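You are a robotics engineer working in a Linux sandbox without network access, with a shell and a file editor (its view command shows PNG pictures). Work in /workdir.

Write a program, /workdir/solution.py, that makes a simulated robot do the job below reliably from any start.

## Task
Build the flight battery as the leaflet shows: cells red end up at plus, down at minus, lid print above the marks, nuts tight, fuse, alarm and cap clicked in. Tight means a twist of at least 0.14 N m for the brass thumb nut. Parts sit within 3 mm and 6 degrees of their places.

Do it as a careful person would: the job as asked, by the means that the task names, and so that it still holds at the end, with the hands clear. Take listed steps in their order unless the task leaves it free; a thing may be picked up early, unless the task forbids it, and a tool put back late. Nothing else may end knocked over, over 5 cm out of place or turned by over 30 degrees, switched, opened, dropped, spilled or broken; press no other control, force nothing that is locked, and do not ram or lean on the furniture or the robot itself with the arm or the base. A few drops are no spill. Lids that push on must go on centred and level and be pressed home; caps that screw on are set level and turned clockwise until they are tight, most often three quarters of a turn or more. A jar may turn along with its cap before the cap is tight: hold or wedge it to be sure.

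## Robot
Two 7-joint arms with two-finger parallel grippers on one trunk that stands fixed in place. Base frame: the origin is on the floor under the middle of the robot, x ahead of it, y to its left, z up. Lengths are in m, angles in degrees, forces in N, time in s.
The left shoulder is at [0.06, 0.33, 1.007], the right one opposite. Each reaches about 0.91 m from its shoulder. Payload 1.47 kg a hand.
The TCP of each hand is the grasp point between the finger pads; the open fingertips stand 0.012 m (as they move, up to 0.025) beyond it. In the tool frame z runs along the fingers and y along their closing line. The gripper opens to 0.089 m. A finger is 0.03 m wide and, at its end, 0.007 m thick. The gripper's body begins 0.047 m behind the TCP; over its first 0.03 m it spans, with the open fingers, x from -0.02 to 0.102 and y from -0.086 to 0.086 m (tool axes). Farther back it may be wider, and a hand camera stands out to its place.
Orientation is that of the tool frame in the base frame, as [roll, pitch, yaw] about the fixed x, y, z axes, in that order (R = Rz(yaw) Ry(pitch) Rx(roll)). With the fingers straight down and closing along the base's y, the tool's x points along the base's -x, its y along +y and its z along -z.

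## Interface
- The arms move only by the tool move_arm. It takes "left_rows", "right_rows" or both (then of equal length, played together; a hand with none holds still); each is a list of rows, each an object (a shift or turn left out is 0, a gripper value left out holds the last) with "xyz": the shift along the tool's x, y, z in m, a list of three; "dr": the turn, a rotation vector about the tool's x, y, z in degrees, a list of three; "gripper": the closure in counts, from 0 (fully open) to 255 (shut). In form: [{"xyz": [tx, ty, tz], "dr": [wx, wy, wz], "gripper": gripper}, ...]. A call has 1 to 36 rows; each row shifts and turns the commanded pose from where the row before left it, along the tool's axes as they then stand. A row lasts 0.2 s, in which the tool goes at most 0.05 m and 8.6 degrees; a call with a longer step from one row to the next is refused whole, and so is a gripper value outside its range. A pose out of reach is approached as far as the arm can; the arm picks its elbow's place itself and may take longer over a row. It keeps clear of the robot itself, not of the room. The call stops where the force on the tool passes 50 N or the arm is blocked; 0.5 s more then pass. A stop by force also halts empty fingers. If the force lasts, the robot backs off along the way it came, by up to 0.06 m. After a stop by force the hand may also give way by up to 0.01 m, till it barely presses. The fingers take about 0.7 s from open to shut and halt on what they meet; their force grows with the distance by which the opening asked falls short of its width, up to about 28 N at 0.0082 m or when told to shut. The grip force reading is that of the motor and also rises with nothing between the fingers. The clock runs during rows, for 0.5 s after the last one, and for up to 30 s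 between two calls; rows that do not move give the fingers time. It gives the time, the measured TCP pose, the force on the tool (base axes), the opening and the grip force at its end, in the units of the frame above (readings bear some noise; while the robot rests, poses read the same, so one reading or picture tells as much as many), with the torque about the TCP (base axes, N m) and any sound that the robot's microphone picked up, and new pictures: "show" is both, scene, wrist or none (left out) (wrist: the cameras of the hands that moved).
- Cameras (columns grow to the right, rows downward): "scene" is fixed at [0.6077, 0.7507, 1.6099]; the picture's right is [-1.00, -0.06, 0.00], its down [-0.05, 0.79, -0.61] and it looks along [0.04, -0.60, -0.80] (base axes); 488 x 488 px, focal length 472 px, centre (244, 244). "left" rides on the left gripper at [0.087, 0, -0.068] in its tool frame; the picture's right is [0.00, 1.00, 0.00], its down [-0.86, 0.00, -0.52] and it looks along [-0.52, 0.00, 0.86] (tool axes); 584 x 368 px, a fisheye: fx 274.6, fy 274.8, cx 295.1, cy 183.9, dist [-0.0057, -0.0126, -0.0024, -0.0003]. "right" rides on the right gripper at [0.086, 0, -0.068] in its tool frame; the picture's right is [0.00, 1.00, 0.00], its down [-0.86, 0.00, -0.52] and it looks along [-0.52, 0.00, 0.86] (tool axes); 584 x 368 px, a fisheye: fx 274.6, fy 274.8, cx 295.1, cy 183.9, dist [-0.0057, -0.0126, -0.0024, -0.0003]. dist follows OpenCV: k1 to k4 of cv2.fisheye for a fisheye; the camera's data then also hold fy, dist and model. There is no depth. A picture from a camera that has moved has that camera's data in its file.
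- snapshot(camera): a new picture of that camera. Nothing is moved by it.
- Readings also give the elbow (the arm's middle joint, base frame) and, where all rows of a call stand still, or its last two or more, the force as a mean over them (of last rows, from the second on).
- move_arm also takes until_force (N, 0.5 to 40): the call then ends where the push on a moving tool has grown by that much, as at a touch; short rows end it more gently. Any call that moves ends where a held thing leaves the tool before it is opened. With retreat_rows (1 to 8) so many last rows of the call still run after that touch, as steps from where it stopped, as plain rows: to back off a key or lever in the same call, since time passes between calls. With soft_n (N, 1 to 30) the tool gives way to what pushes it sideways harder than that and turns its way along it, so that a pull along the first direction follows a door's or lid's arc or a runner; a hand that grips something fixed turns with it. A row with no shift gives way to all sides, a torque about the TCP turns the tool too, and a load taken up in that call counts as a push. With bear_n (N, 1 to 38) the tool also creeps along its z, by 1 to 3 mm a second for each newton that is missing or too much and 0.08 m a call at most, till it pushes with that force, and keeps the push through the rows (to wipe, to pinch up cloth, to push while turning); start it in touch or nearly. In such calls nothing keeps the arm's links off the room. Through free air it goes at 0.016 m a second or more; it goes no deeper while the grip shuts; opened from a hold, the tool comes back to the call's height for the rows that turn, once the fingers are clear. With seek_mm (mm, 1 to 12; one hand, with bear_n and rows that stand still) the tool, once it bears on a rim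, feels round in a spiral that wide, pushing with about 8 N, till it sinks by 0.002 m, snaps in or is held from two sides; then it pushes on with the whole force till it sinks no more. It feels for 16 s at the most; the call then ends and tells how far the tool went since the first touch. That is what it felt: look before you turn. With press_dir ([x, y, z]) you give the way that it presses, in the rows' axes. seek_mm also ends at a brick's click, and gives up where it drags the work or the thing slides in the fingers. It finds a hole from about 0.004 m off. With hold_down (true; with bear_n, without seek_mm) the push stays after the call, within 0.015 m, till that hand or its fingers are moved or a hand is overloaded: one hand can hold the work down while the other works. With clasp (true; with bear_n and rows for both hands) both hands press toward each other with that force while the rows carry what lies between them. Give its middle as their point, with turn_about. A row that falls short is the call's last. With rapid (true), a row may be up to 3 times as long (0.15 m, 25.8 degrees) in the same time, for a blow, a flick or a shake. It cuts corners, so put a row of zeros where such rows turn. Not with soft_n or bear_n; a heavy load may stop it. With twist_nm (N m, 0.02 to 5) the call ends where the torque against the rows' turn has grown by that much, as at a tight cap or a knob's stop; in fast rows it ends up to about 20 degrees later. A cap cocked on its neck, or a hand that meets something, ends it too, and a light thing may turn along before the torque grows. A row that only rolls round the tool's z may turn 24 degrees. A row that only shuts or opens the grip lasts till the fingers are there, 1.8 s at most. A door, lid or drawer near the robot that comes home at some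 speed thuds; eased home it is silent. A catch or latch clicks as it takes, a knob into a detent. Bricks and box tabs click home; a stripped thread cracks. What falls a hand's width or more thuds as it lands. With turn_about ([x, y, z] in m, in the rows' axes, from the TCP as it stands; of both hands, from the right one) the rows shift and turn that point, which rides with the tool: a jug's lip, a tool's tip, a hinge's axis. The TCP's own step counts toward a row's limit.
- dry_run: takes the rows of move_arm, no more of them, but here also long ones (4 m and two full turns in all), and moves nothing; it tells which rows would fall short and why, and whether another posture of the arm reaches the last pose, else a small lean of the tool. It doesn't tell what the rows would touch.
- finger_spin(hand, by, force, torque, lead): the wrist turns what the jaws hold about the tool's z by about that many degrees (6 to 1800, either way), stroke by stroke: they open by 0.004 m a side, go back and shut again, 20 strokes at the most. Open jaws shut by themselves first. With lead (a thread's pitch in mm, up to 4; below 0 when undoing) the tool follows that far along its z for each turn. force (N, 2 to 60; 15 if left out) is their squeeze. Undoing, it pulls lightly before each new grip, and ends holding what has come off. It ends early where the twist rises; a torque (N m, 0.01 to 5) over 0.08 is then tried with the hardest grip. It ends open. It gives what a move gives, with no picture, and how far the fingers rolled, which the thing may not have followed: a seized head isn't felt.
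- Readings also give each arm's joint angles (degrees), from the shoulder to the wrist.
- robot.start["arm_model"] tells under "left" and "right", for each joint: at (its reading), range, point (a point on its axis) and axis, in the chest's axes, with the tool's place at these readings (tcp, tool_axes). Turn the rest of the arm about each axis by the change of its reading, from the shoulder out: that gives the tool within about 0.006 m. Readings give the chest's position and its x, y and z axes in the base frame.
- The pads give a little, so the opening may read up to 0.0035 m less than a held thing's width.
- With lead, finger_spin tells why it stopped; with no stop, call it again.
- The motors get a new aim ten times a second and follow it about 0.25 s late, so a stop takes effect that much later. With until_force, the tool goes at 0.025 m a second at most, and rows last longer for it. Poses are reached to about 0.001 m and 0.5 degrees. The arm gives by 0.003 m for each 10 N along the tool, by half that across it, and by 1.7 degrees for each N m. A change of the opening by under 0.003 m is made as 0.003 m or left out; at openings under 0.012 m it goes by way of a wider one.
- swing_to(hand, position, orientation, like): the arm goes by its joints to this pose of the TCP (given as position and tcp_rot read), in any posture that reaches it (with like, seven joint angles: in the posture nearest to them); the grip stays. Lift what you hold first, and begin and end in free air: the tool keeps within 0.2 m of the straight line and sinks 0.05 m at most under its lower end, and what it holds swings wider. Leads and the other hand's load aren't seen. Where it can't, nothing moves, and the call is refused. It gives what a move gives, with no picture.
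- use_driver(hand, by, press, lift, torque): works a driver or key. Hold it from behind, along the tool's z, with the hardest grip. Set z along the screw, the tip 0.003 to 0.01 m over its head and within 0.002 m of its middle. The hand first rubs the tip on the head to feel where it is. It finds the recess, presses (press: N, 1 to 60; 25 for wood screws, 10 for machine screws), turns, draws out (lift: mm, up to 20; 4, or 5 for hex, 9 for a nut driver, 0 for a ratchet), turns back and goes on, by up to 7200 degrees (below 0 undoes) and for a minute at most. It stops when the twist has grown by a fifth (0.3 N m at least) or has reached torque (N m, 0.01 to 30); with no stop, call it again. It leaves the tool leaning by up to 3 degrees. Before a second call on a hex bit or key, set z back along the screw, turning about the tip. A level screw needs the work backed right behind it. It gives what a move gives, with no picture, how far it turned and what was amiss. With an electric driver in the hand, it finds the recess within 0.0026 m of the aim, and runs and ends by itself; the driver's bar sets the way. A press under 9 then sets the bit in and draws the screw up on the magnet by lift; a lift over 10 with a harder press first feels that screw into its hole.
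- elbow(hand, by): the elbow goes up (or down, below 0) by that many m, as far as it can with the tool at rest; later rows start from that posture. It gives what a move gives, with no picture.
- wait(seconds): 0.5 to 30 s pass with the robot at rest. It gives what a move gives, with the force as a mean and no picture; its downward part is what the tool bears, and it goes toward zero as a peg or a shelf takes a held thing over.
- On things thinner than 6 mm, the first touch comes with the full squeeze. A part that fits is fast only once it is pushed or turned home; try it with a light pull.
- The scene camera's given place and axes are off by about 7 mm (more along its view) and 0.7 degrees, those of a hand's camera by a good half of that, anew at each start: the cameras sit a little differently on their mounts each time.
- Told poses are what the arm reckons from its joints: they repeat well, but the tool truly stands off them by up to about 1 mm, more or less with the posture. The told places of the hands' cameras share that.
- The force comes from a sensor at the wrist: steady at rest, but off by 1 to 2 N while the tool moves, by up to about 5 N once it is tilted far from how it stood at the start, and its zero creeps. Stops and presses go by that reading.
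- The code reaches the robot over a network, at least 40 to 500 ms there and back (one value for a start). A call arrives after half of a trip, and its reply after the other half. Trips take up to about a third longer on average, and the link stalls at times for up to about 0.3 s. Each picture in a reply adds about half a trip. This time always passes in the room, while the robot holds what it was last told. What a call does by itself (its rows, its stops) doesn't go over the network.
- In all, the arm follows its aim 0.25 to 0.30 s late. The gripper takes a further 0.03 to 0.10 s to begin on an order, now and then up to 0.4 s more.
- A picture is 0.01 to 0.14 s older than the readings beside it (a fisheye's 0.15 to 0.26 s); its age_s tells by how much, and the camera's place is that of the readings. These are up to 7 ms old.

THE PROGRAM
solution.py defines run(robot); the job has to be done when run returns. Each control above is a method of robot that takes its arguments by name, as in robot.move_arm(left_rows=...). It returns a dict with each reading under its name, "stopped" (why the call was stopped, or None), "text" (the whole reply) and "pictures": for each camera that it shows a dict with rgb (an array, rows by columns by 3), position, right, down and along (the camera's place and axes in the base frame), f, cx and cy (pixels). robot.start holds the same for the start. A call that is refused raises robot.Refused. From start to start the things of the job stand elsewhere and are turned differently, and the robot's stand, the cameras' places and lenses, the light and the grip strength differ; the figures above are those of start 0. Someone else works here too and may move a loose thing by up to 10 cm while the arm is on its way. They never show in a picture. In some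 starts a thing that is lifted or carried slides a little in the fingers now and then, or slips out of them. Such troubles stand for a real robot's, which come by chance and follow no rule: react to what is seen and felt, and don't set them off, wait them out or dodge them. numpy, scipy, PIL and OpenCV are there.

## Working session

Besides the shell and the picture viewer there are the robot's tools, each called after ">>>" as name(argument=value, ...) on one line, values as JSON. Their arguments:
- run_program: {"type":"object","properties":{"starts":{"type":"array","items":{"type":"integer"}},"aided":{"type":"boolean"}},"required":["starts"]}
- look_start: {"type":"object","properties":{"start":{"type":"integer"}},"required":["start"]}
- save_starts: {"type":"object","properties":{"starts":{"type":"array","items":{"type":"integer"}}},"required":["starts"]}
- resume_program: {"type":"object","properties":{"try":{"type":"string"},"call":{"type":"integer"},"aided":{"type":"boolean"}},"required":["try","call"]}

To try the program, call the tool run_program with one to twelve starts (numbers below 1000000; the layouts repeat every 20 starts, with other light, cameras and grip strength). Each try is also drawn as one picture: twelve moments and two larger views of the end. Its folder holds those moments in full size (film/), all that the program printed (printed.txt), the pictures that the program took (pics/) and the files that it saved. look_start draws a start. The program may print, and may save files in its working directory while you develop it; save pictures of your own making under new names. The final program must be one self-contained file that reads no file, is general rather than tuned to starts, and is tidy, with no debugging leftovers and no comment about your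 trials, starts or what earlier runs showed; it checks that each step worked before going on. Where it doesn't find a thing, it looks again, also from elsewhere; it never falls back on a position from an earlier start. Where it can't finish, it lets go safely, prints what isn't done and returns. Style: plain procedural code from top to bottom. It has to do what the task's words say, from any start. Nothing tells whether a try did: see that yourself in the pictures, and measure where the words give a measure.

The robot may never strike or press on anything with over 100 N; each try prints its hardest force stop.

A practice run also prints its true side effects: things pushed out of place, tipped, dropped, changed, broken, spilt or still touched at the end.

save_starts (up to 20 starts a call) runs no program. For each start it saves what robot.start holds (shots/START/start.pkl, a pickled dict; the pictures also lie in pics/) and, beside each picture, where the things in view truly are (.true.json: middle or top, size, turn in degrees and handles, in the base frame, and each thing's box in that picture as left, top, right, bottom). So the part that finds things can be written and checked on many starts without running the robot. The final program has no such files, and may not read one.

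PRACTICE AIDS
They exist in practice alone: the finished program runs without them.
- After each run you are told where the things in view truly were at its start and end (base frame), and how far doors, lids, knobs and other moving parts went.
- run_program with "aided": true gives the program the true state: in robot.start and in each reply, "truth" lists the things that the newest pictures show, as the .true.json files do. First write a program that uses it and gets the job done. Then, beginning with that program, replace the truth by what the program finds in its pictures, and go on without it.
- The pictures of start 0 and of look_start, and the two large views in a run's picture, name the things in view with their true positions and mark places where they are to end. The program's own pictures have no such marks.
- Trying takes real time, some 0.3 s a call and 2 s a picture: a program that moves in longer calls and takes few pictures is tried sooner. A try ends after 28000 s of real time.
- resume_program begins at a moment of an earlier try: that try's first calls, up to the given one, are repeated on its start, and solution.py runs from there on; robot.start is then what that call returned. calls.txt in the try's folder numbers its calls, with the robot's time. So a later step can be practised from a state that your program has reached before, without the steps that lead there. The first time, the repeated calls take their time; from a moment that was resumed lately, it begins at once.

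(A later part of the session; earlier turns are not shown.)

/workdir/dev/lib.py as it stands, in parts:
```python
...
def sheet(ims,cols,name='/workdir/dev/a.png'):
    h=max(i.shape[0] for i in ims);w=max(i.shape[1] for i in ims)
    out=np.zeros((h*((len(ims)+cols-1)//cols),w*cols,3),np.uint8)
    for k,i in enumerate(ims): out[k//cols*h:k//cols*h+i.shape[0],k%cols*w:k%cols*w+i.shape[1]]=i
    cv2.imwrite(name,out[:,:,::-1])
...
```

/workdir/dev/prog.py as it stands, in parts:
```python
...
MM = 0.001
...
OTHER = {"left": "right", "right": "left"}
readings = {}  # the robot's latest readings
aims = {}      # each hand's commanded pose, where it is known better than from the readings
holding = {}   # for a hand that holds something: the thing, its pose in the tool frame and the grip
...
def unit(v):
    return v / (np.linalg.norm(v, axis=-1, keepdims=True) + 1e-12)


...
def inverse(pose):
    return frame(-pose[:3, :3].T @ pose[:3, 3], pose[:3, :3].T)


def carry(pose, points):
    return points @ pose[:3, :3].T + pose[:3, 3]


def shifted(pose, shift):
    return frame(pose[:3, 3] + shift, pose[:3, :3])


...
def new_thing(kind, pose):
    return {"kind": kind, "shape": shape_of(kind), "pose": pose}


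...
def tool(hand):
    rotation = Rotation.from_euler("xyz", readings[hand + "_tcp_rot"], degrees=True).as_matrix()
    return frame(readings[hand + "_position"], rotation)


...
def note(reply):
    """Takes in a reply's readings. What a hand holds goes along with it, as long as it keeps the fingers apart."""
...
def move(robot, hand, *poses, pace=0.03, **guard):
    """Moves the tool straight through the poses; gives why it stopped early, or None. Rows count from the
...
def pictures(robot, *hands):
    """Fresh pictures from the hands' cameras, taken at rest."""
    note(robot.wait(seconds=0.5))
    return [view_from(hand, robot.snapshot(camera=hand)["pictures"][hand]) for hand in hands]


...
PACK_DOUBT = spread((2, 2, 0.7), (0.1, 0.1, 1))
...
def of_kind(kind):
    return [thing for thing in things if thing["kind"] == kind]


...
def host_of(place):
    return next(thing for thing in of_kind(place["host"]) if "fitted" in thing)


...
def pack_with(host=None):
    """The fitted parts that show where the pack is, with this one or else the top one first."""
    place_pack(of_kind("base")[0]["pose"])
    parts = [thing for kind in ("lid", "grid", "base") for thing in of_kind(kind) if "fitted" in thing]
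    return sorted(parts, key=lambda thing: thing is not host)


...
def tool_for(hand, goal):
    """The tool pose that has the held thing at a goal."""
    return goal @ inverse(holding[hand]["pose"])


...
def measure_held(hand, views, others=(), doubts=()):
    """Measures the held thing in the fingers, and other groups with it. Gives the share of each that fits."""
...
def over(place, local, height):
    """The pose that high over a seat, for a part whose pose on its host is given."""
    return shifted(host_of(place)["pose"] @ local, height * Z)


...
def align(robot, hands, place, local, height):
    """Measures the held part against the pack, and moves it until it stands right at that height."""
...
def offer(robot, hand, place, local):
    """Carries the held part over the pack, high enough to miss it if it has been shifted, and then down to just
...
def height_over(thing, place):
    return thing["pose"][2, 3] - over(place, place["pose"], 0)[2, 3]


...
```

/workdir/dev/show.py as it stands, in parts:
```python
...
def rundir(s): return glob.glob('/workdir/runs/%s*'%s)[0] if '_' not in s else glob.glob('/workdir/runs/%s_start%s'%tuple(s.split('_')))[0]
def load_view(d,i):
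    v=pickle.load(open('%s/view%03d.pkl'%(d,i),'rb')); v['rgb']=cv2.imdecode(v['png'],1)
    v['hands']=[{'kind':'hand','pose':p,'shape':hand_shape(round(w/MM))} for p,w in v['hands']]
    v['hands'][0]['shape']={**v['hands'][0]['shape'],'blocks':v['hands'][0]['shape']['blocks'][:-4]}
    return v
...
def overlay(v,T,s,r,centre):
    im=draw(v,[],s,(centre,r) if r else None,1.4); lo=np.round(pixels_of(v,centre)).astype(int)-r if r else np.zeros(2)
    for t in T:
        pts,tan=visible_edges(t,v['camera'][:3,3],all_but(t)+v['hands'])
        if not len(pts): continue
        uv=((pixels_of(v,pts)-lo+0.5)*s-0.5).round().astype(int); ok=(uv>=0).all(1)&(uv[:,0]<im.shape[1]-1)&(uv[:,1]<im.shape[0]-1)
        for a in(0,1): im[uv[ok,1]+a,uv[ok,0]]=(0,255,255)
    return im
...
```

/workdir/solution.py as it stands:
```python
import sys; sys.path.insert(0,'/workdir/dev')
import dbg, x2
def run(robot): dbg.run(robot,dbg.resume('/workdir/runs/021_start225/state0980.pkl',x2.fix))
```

View /workdir/dev/a.png

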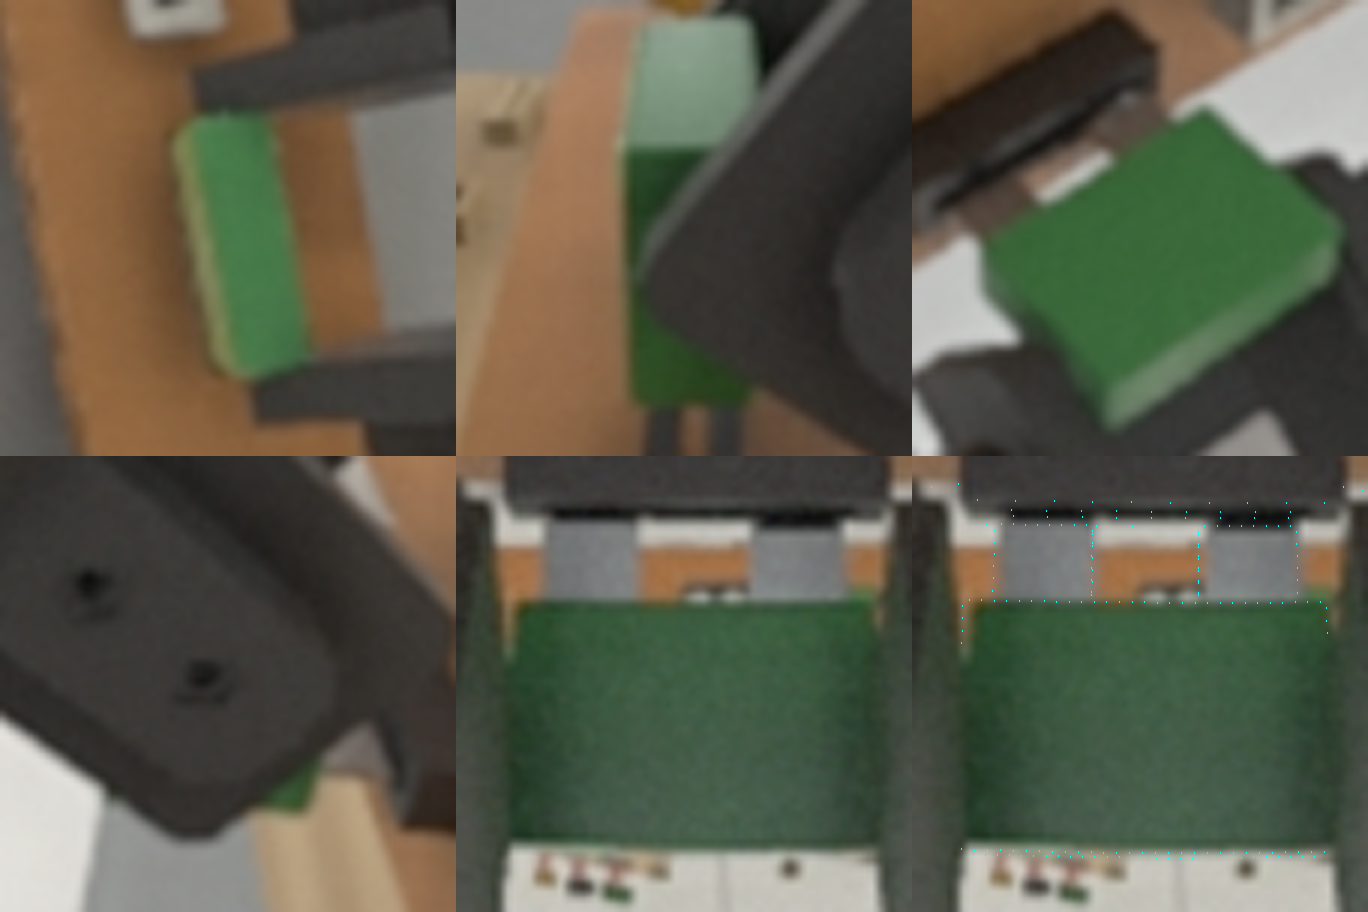

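```bash
cd /workdir/dev; cat > t21.py <<'E'
from show import *
d=rundir('022_225'); ims=[]
for i in (7,8,10):
    v=load_view(d,i); things[:]=[new_thing(*x) for x in v['things']]
    f=of_kind('fuse')[0]; c=carry(f['pose'],np.array([0,0,-0.007])); print(np.linalg.norm(v['camera'][:3,3]-c), unit(carry(inverse(f['pose']),v['camera'][:3,3])))
    v['rgb']=(255*(v['rgb']/255.)**0.75).astype(np.uint8)
    ims+=[overlay(v,[],9,38,c)]
    if i==7: ims+=[overlay(v,things,9,38,c)]
lib.sheet(ims,2)
E
python3 t21.py
```

```text
0.13226397623476574 [0.89 0.03 0.46]
0.16550599652578785 [ 0.4  -0.79  0.47]
0.13721727213668525 [0.01 0.98 0.19]
```

View /workdir/dev/a.png

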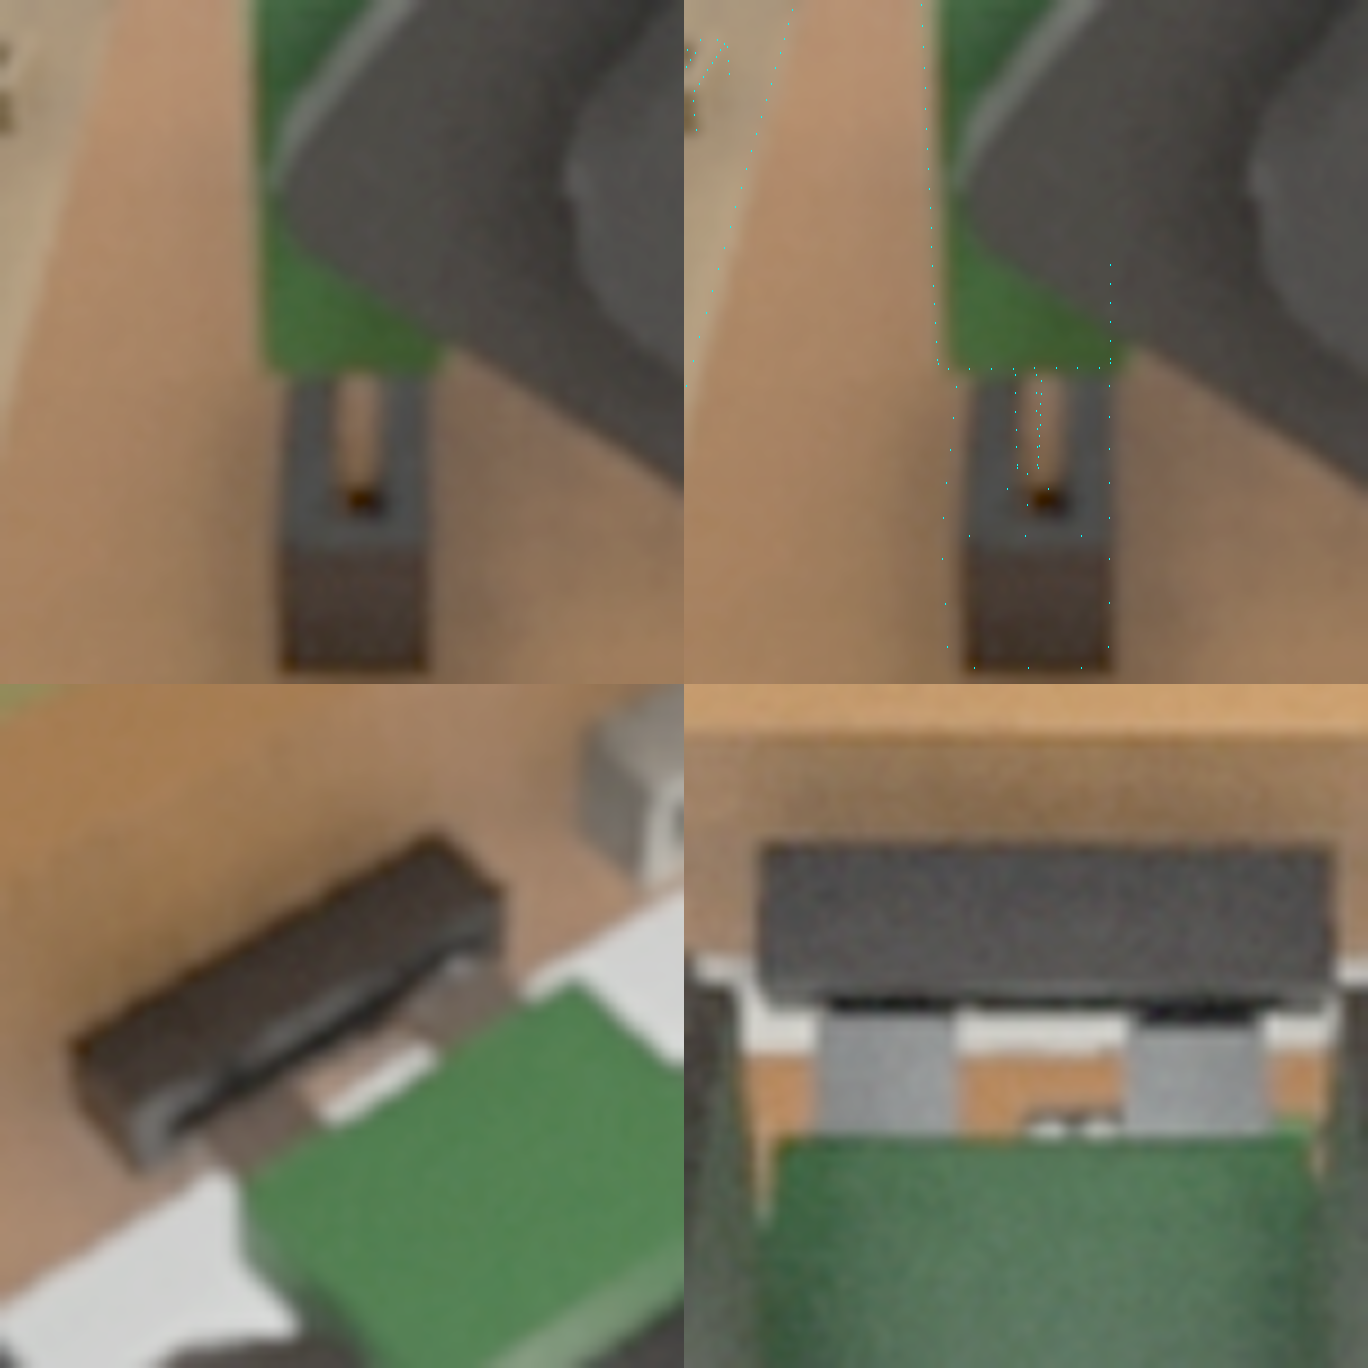

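```bash
cd /workdir/dev; cat > x2.py <<'E'
import dbg, prog as P, numpy as np
from prog import *
log=dbg.log
def fix(robot,s):
    plan,place,local=s['args']; hand=plan['hand']; other=OTHER[hand]; thing=holding[hand]['thing']
    hands=P.offer(robot,hand,place,local)
    def state(tag):
        host=host_of(place)['pose']
        log('RESULT',tag,'h %.1f'%(height_over(thing,place)*1000),(inverse(host)@thing['pose'])[:2,3]*1000-place['pose'][:2,3]*1000,readings[hand+'_contact_force'])
    def look():
        P.measure_held(hand,P.pictures(robot,*hands),[pack_with(host_of(place))],[PACK_DOUBT]); state('seen')
    rng=np.random.default_rng(1)
    for trial,(force,wide) in enumerate(((6,2),(8,1),(8,3),(5,1.5),(10,2))):
        P.align(robot,hands,place,local,0.013)
        stand=tool_for(hand,over(place,local,0.010)); move(robot,hand,stand,pace=4*MM)
        move(robot,hand,shifted(stand,-0.008*Z),pace=0.5*MM,until_force=2); state('touch')
        aims.pop(hand,None)
        r=note(robot.move_arm(**{hand+'_rows':[{}]*3},bear_n=force,seek_mm=wide,press_dir=(-tool(hand)[2,:3]).round(3).tolist()))
        log(r['text'].split('\n')[-1][:300]); state('seek %s %s'%(force,wide)); look()
        move(robot,hand,shifted(tool(hand),0.012*Z),pace=1*MM); state('out')
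    return True
E
```

```text
(no output)
```

>>> resume_program(try="021_start225", call=980)

```text
start 225: the program ran to its end; ended at 1880 s after 65 calls; force stops 0; side effects: pack fuse is still touched; picture: runs/023_start225/film.png
truly, at the start (base frame, m): pack base middle [0.673, 0.017, 0.8], turned -33.0 degrees; blue cell middle [0.614, 0.387, 0.783], turned 55.0 degrees; blue cell middle [0.629, 0.284, 0.783], turned -79.0 degrees; blue cell middle [0.693, 0.296, 0.783], turned -79.0 degrees; blue cell middle [0.682, 0.355, 0.783], turned -79.0 degrees; blue cell middle [0.575, 0.129, 0.775], turned 134.0 degrees; blue cell middle [0.704, 0.237, 0.783], turned -79.0 degrees; side panel middle [0.782, 0.313, 0.793], turned -79.0 degrees; side panel middle [0.851, 0.327, 0.793], turned -79.0 degrees; cell grid middle [0.77, -0.272, 0.76], turned -98.0 degrees; copper link middle [0.513, -0.081, 0.748], turned 110.0 degrees; copper link middle [0.524, -0.311, 0.748], turned -90.0 degrees; copper link middle [0.628, -0.303, 0.756], turned -137.0 degrees; pack lid middle [0.902, -0.258, 0.756], turned 171.0 degrees; brass thumb nut middle [0.528, -0.235, 0.747], turned -144.0 degrees; brass thumb nut middle [0.596, -0.354, 0.755], turned -27.0 degrees
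truly, at the end (base frame, m): pack base middle [0.588, -0.02, 0.8], turned -92.0 degrees; side panel middle [0.572, -0.018, 0.791], turned 88.0 degrees; side panel middle [0.604, -0.02, 0.791], turned -92.0 degrees; cell grid middle [0.588, -0.019, 0.823], turned -93.0 degrees; pack lid middle [0.587, -0.019, 0.846], turned -92.0 degrees; brass thumb nut middle [0.584, -0.109, 0.855], turned -92.0 degrees; brass thumb nut middle [0.592, 0.069, 0.855], turned 172.0 degrees; blade fuse middle [0.589, 0.02, 0.872], turned 87.0 degrees; voltage alarm middle [0.661, -0.121, 0.752], turned 177.0 degrees; dust cap middle [0.708, -0.219, 0.754], turned 66.0 degrees; cell rack middle [0.712, 0.17, 0.755], turned -102.0 degrees; fittings board middle [0.721, -0.266, 0.748], turned -98.0 degrees; leaflet middle [1.051, 0.126, 0.873], turned -87.0 degrees
```

```bash
cd /workdir/dev; grep -v "views\|> align\|< align\|height_over\|misfit\|follow_slide\|chest axes" ../runs/023_start225/log.txt | cut -c1-330 | sed -E 's/ +/ /g' | tail -60
```

```text
 980 1722 > offer(right seat(fuse [-41. 0. 20.]) P[-41.1 -0. 20. ] z[0. 0. 1.] x[-1. -0. -0.])
 985 1734 measure#1 is_there lid 320/362 d[ 0.51 -0.59 -0.41] r[-0. -0. -0.1]
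 985 1734 > watch(right seat(fuse [-41. 0. 20.]) P[-41.1 -0. 20. ] z[0. 0. 1.] x[-1. -0. -0.])
 986 1738 < watch = True 
 990 1740 measure#2 measure_held fuse 267/332 d[-0.03 0.08 -1.59] r[0.2 0.5 0. ]; lid 636/768 d[ 0.05 -0.12 -1.17] r[-0.1 -0. 0.1]
 990 1740 < offer = [right,left] 2s
 994 1742 measure#3 measure_held fuse 228/322 d[0.14 0.01 0.08] r[ 0.2 -0.1 -0.3]; lid 588/724 d[ 0.15 0.07 -0.91] r[-0. -0. -0.]
 994 1742 measure#4 measure_held fuse 244/320 d[ 1.19 -0.01 0.84] r[ 0.2 -4.3 -0.2]; lid 588/727 d[-0.08 0.13 -0.84] r[-0. -0. 0.]
 996 1744 . move_arm right [563.1 22.8 886.1] F [-0.4, 0.5, -0.7] T [-0.04, -0.08, -0.01] w28.8 stopped in row 6 (right hand): TOUCH 
 996 1746 RESULT touch h 8.3 [-0.42 0.04] [-0.4, 0.5, -0.7]
 997 1746 . move_arm right [563. 23.2 883.2] F [-1.9, -0.2, 5.7] T [-0.1, -0.2, -0.12] w28.8 the right tool went since the first touch: [-0.0001, -0.0002, -0.002]
 997 1763 RESULT seek 6 2 h 6.0 [-0.52 0.48] [-1.9, -0.2, 5.7]
 998 1763 . wait right [563. 23.2 883.2] F [-1.8, -0.3, 5.8] T [-0.08, -0.19, -0.1] w28.8 
1000 1764 measure#5 measure_held fuse 226/301 d[ 0.39 0.03 -0.21] r[ 0.2 -0.9 -0. ]; lid 551/700 d[ 1. 0.11 -0.99] r[-0. -0. -0.3]
1000 1764 RESULT seen h 5.9 [-0.49 -0.28] [-1.8, -0.3, 5.8]
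1001 1768 RESULT out h 12.3 [ 0.99 -0.4 ] [-0.3, 0.6, -0.4]
1005 1771 measure#6 measure_held fuse 250/322 d[-0.38 -0.04 0.39] r[ 0. -1.2 -0.2]; lid 580/738 d[-0.26 0.11 -0.87] r[-0. -0. 0.]
1007 1772 . move_arm right [564.7 22.5 886.9] F [0.1, 0.3, 0.1] T [-0.01, -0.11, -0.01] w28.8 stopped in row 8 (right hand): TOUCH 
1007 1774 RESULT touch h 8.3 [ 0.14 -0.05] [0.1, 0.3, 0.1]
1008 1774 . move_arm right [564.6 22.9 882.7] F [1.0, 0.4, 5.7] T [-0.1, -0.33, 0.08] w29.2 the right tool went since the first touch: [0.0001, 0.0, -0.0024]
1008 1792 RESULT seek 8 1 h 4.3 [-0.44 0. ] [1.0, 0.4, 5.7]
1009 1792 . wait right [564.5 22.9 882.7] F [1.1, 0.6, 5.6] T [-0.1, -0.3, 0.07] w29.2 
1011 1793 measure#7 measure_held fuse 223/283 d[ 0.21 0. -0.17] r[ 0. 1.2 -0.4]; lid 566/688 d[ 0.05 0.15 -0.82] r[-0. -0. 0.1]
1011 1793 RESULT seen h 4.1 [-0.43 -0.01] [1.1, 0.6, 5.6]
1012 1798 RESULT out h 10.1 [ 0.61 -1.71] [-0.4, 0.6, -0.7]
1016 1800 measure#8 measure_held fuse 253/323 d[ 0.12 -0.1 0.15] r[ 0. -0.8 -0.3]; lid 563/733 d[-0.14 0.09 -0.89] r[-0. -0. -0.1]
1018 1801 . move_arm right [564.2 22.3 886.4] F [-0.8, 0.5, -0.4] T [-0.04, -0.1, -0.01] w29.2 stopped in row 7 (right hand): TOUCH 
1018 1803 RESULT touch h 8.0 [ 0.45 -0.05] [-0.8, 0.5, -0.4]
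1019 1803 . move_arm right [565.6 20.3 883.4] F [-3.1, -1.7, 8.3] T [-0.16, -0.18, -0.35] w29.2 the right tool went since the first touch: [0.0007, -0.0034, -0.0012]
1019 1820 RESULT seek 8 3 h 5.3 [1.75 1.7 ] [-3.1, -1.7, 8.3]
1020 1820 . wait right [565.6 20.4 883.4] F [-3.2, -1.6, 8.2] T [-0.18, -0.2, -0.34] w29.2 
1022 1822 measure#9 measure_held fuse 225/289 d[-0.31 -0.1 0.34] r[ 0.1 0.4 -0.3]; lid 537/684 d[ 0.92 -1.45 -0.33] r[-0. 0. -0.9]
1022 1822 RESULT seen h 5.1 [ 0.1 -0.27] [-3.2, -1.6, 8.2]
1023 1825 RESULT out h 9.9 [ 0.64 -0.81] [-0.2, 0.6, -1.2]
1027 1827 measure#10 measure_held fuse 237/322 d[-0.1 -0.01 -0.18] r[ 0.1 -0.5 -0.3]; lid 571/720 d[-1.4 0.28 -1.02] r[-0. -0. -0.1]
1029 1829 . move_arm right [564.7 22.2 886.3] F [-1.1, 0.4, -0.6] T [-0.05, -0.14, 0.0] w29.2 stopped in row 8 (right hand): TOUCH 
1029 1831 RESULT touch h 8.1 [-0.38 -0.21] [-1.1, 0.4, -0.6]
1030 1831 . move_arm right [564.4 22.1 884. ] F [-0.1, 1.1, 4.3] T [-0.03, -0.19, -0.13] w29.2 the right tool went since the first touch: [-0.0002, -0.0007, -0.002]
1030 1848 RESULT seek 5 1.5 h 6.2 [-1.08 -0.12] [-0.1, 1.1, 4.3]
1033 1849 measure#11 measure_held fuse 232/307 d[ 0.17 -0.09 0.13] r[ 0.1 0.3 -0.3]; lid 546/692 d[ 0.24 0.5 -0.72] r[-0. -0. -0.]
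1033 1849 RESULT seen h 6.1 [-0.61 -0.3 ] [-0.2, 1.0, 4.1]
1034 1853 RESULT out h 14.1 [0.99 0.23] [0.1, 0.4, -0.4]
1038 1855 measure#12 measure_held fuse 250/323 d[ 0.11 -0.17 0. ] r[-0. -0.8 -0.6]; lid 564/727 d[-0.29 -0.06 -1. ] r[-0. -0. -0.]
1040 1856 . move_arm right [565. 22.1 886.7] F [0.0, 0.3, -0.3] T [-0.04, -0.1, 0.02] w29.2 stopped in row 8 (right hand): TOUCH 
1040 1858 RESULT touch h 8.4 [0.04 0.1 ] [0.0, 0.3, -0.3]
1041 1858 . move_arm right [565. 23.2 881.6] F [-3.3, -0.8, 7.9] T [-0.13, -0.19, 0.1] w29.2 the right tool went since the first touch: [0.0003, 0.0004, -0.0042]
1041 1876 RESULT seek 10 2 h 3.9 [-0.82 0.62] [-3.3, -0.8, 7.9]
1042 1876 . wait right [565.1 23.3 881.6] F [-2.9, -0.6, 7.8] T [-0.11, -0.18, 0.09] w29.2 
1044 1877 measure#13 measure_held fuse 217/274 d[ 0.09 -0.09 -0.18] r[ 0.3 -0. -0.3]; lid 547/688 d[ 0.86 0.7 -0.91] r[-0. -0. -0.3]
1044 1877 RESULT seen h 3.7 [-0.34 -0.24] [-2.9, -0.6, 7.8]
1045 1880 RESULT out h 10.0 [1.38 0.14] [0.0, 0.5, -0.9]
1045 1880 END real 212 cpu 8 mem 135
```

```bash
cd /workdir/dev; ls -la . src; wc -l src/*; cat build.sh full.sh res.sh
```

```text
.:
total 28280
drwxr-xr-x 6 agent agent    4096 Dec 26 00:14 .
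drwxr-xr-x 7 agent agent    4096 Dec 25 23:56 ..
drwxr-xr-x 2 agent agent    4096 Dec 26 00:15 __pycache__
-rw-r--r-- 1 agent agent 1056768 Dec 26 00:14 a.png
-rw-r--r-- 1 agent agent  676772 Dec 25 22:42 b.png
-rwxr-xr-x 1 agent agent     471 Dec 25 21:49 b.sh
-rwxr-xr-x 1 agent agent     668 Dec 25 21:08 brief.sh
-rwxr-xr-x 1 agent agent      58 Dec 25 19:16 build.sh
-rw-r--r-- 1 agent agent 3426880 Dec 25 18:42 c.png
-rwxr-xr-x 1 agent agent     461 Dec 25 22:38 c.sh
drwxr-xr-x 2 agent agent    4096 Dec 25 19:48 cache
-rw-r--r-- 1 agent agent     293 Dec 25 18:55 cal6.pkl
-rw-r--r-- 1 agent agent 5171756 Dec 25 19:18 colours.pkl
-rw-r--r-- 1 agent agent 2164644 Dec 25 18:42 d.png
-rw-r--r-- 1 agent agent    1193 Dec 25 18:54 d1.py
-rw-r--r-- 1 agent agent     428 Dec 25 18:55 d2.py
-rw-r--r-- 1 agent agent    3899 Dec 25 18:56 d3.py
-rw-r--r-- 1 agent agent    2273 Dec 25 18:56 d4.py
-rw-r--r-- 1 agent agent    7682 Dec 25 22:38 dbg.py
-rw-r--r-- 1 agent agent    3293 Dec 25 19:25 dims.py
-rw-r--r-- 1 agent agent    3493 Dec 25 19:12 fcal.pkl
-rw-r--r-- 1 agent agent    4652 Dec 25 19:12 finger.py
-rw-r--r-- 1 agent agent    6561 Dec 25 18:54 fitdims.py
-rwxr-xr-x 1 agent agent     165 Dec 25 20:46 full.sh
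-rw-r--r-- 1 agent agent    1481 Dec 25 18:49 kin.py
-rw-r--r-- 1 agent agent    5831 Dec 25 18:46 lib.py
-rw-r--r-- 1 agent agent    2296 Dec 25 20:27 off.py
-rw-r--r-- 1 agent agent  106992 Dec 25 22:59 prog.py
-rwxr-xr-x 1 agent agent     249 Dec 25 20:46 res.sh
-rwxr-xr-x 1 agent agent     416 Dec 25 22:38 sb.sh
-rw-r--r-- 1 agent agent     988 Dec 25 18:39 sheet.py
-rw-r--r-- 1 agent agent 3099537 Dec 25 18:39 sheet0.png
-rw-r--r-- 1 agent agent 3173813 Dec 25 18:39 sheet1.png
-rw-r--r-- 1 agent agent 3185758 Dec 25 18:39 sheet2.png
-rw-r--r-- 1 agent agent 3316592 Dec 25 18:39 sheet3.png
-rw-r--r-- 1 agent agent 3330641 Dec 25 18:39 sheet4.png
-rw-r--r-- 1 agent agent    2742 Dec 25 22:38 show.py
drwxr-xr-x 2 agent agent    4096 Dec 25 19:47 src
drwxr-xr-x 2 agent agent    4096 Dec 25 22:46 src_020
-rw-r--r-- 1 agent agent     417 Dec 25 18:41 t1.py
-rw-r--r-- 1 agent agent     477 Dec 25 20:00 t10.py
-rw-r--r-- 1 agent agent    1488 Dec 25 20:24 t11.py
-rw-r--r-- 1 agent agent     323 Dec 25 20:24 t12.py
-rw-r--r-- 1 agent agent     970 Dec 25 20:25 t13.py
-rw-r--r-- 1 agent agent    1019 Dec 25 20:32 t14.py
-rw-r--r-- 1 agent agent     344 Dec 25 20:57 t15.py
-rw-r--r-- 1 agent agent     343 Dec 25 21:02 t16.py
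-rw-r--r-- 1 agent agent     919 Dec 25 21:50 t17.py
-rw-r--r-- 1 agent agent     975 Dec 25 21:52 t18.py
-rw-r--r-- 1 agent agent     824 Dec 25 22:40 t19.py
-rw-r--r-- 1 agent agent    1153 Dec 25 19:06 t2.py
-rw-r--r-- 1 agent agent    1213 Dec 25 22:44 t20.py
-rw-r--r-- 1 agent agent     450 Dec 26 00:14 t21.py
-rw-r--r-- 1 agent agent    1534 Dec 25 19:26 t3.py
-rw-r--r-- 1 agent agent    1843 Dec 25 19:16 t4.py
-rw-r--r-- 1 agent agent     989 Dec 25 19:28 t5.py
-rw-r--r-- 1 agent agent     738 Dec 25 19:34 t6.py
-rw-r--r-- 1 agent agent     771 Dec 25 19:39 t7.py
-rw-r--r-- 1 agent agent     657 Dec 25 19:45 t8.py
-rw-r--r-- 1 agent agent    2528 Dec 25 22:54 t9.py
-rw-r--r-- 1 agent agent     283 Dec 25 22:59 trace.txt
-rw-r--r-- 1 agent agent    2828 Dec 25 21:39 x1.py
-rw-r--r-- 1 agent agent    1245 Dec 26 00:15 x2.py

src:
total 124
drwxr-xr-x 2 agent agent  4096 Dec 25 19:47 .
drwxr-xr-x 6 agent agent  4096 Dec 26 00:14 ..
-rw-r--r-- 1 agent agent 10369 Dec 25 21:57 a_geometry.py
-rw-r--r-- 1 agent agent  6892 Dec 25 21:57 b_shapes.py
-rw-r--r-- 1 agent agent 27145 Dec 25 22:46 c_vision.py
-rw-r--r-- 1 agent agent 15490 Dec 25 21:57 d_motion.py
-rw-r--r-- 1 agent agent 13065 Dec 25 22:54 e_grasps.py
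-rw-r--r-- 1 agent agent 13564 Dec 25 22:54 f_handling.py
-rw-r--r-- 1 agent agent 20467 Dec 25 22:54 g_task.py
   247 src/a_geometry.py
   143 src/b_shapes.py
   489 src/c_vision.py
   317 src/d_motion.py
   218 src/e_grasps.py
   292 src/f_handling.py
   411 src/g_task.py
  2117 total
#!/bin/sh
cd /workdir/dev && cat src/[a-z]_*.py > prog.py
#!/bin/bash
cd /workdir/dev; ./build.sh
cat > /workdir/solution.py <<EOT
import sys; sys.path.insert(0,'/workdir/dev')
import dbg
def run(robot): dbg.run(robot)
EOT
#!/bin/bash
# res.sh run_dir call : make solution.py resume there
cat > /workdir/solution.py <<EOT
import sys; sys.path.insert(0,'/workdir/dev')
import dbg
def run(robot): dbg.run(robot,dbg.resume('/workdir/runs/$1/state$(printf %04d $2).pkl'))
EOT
```

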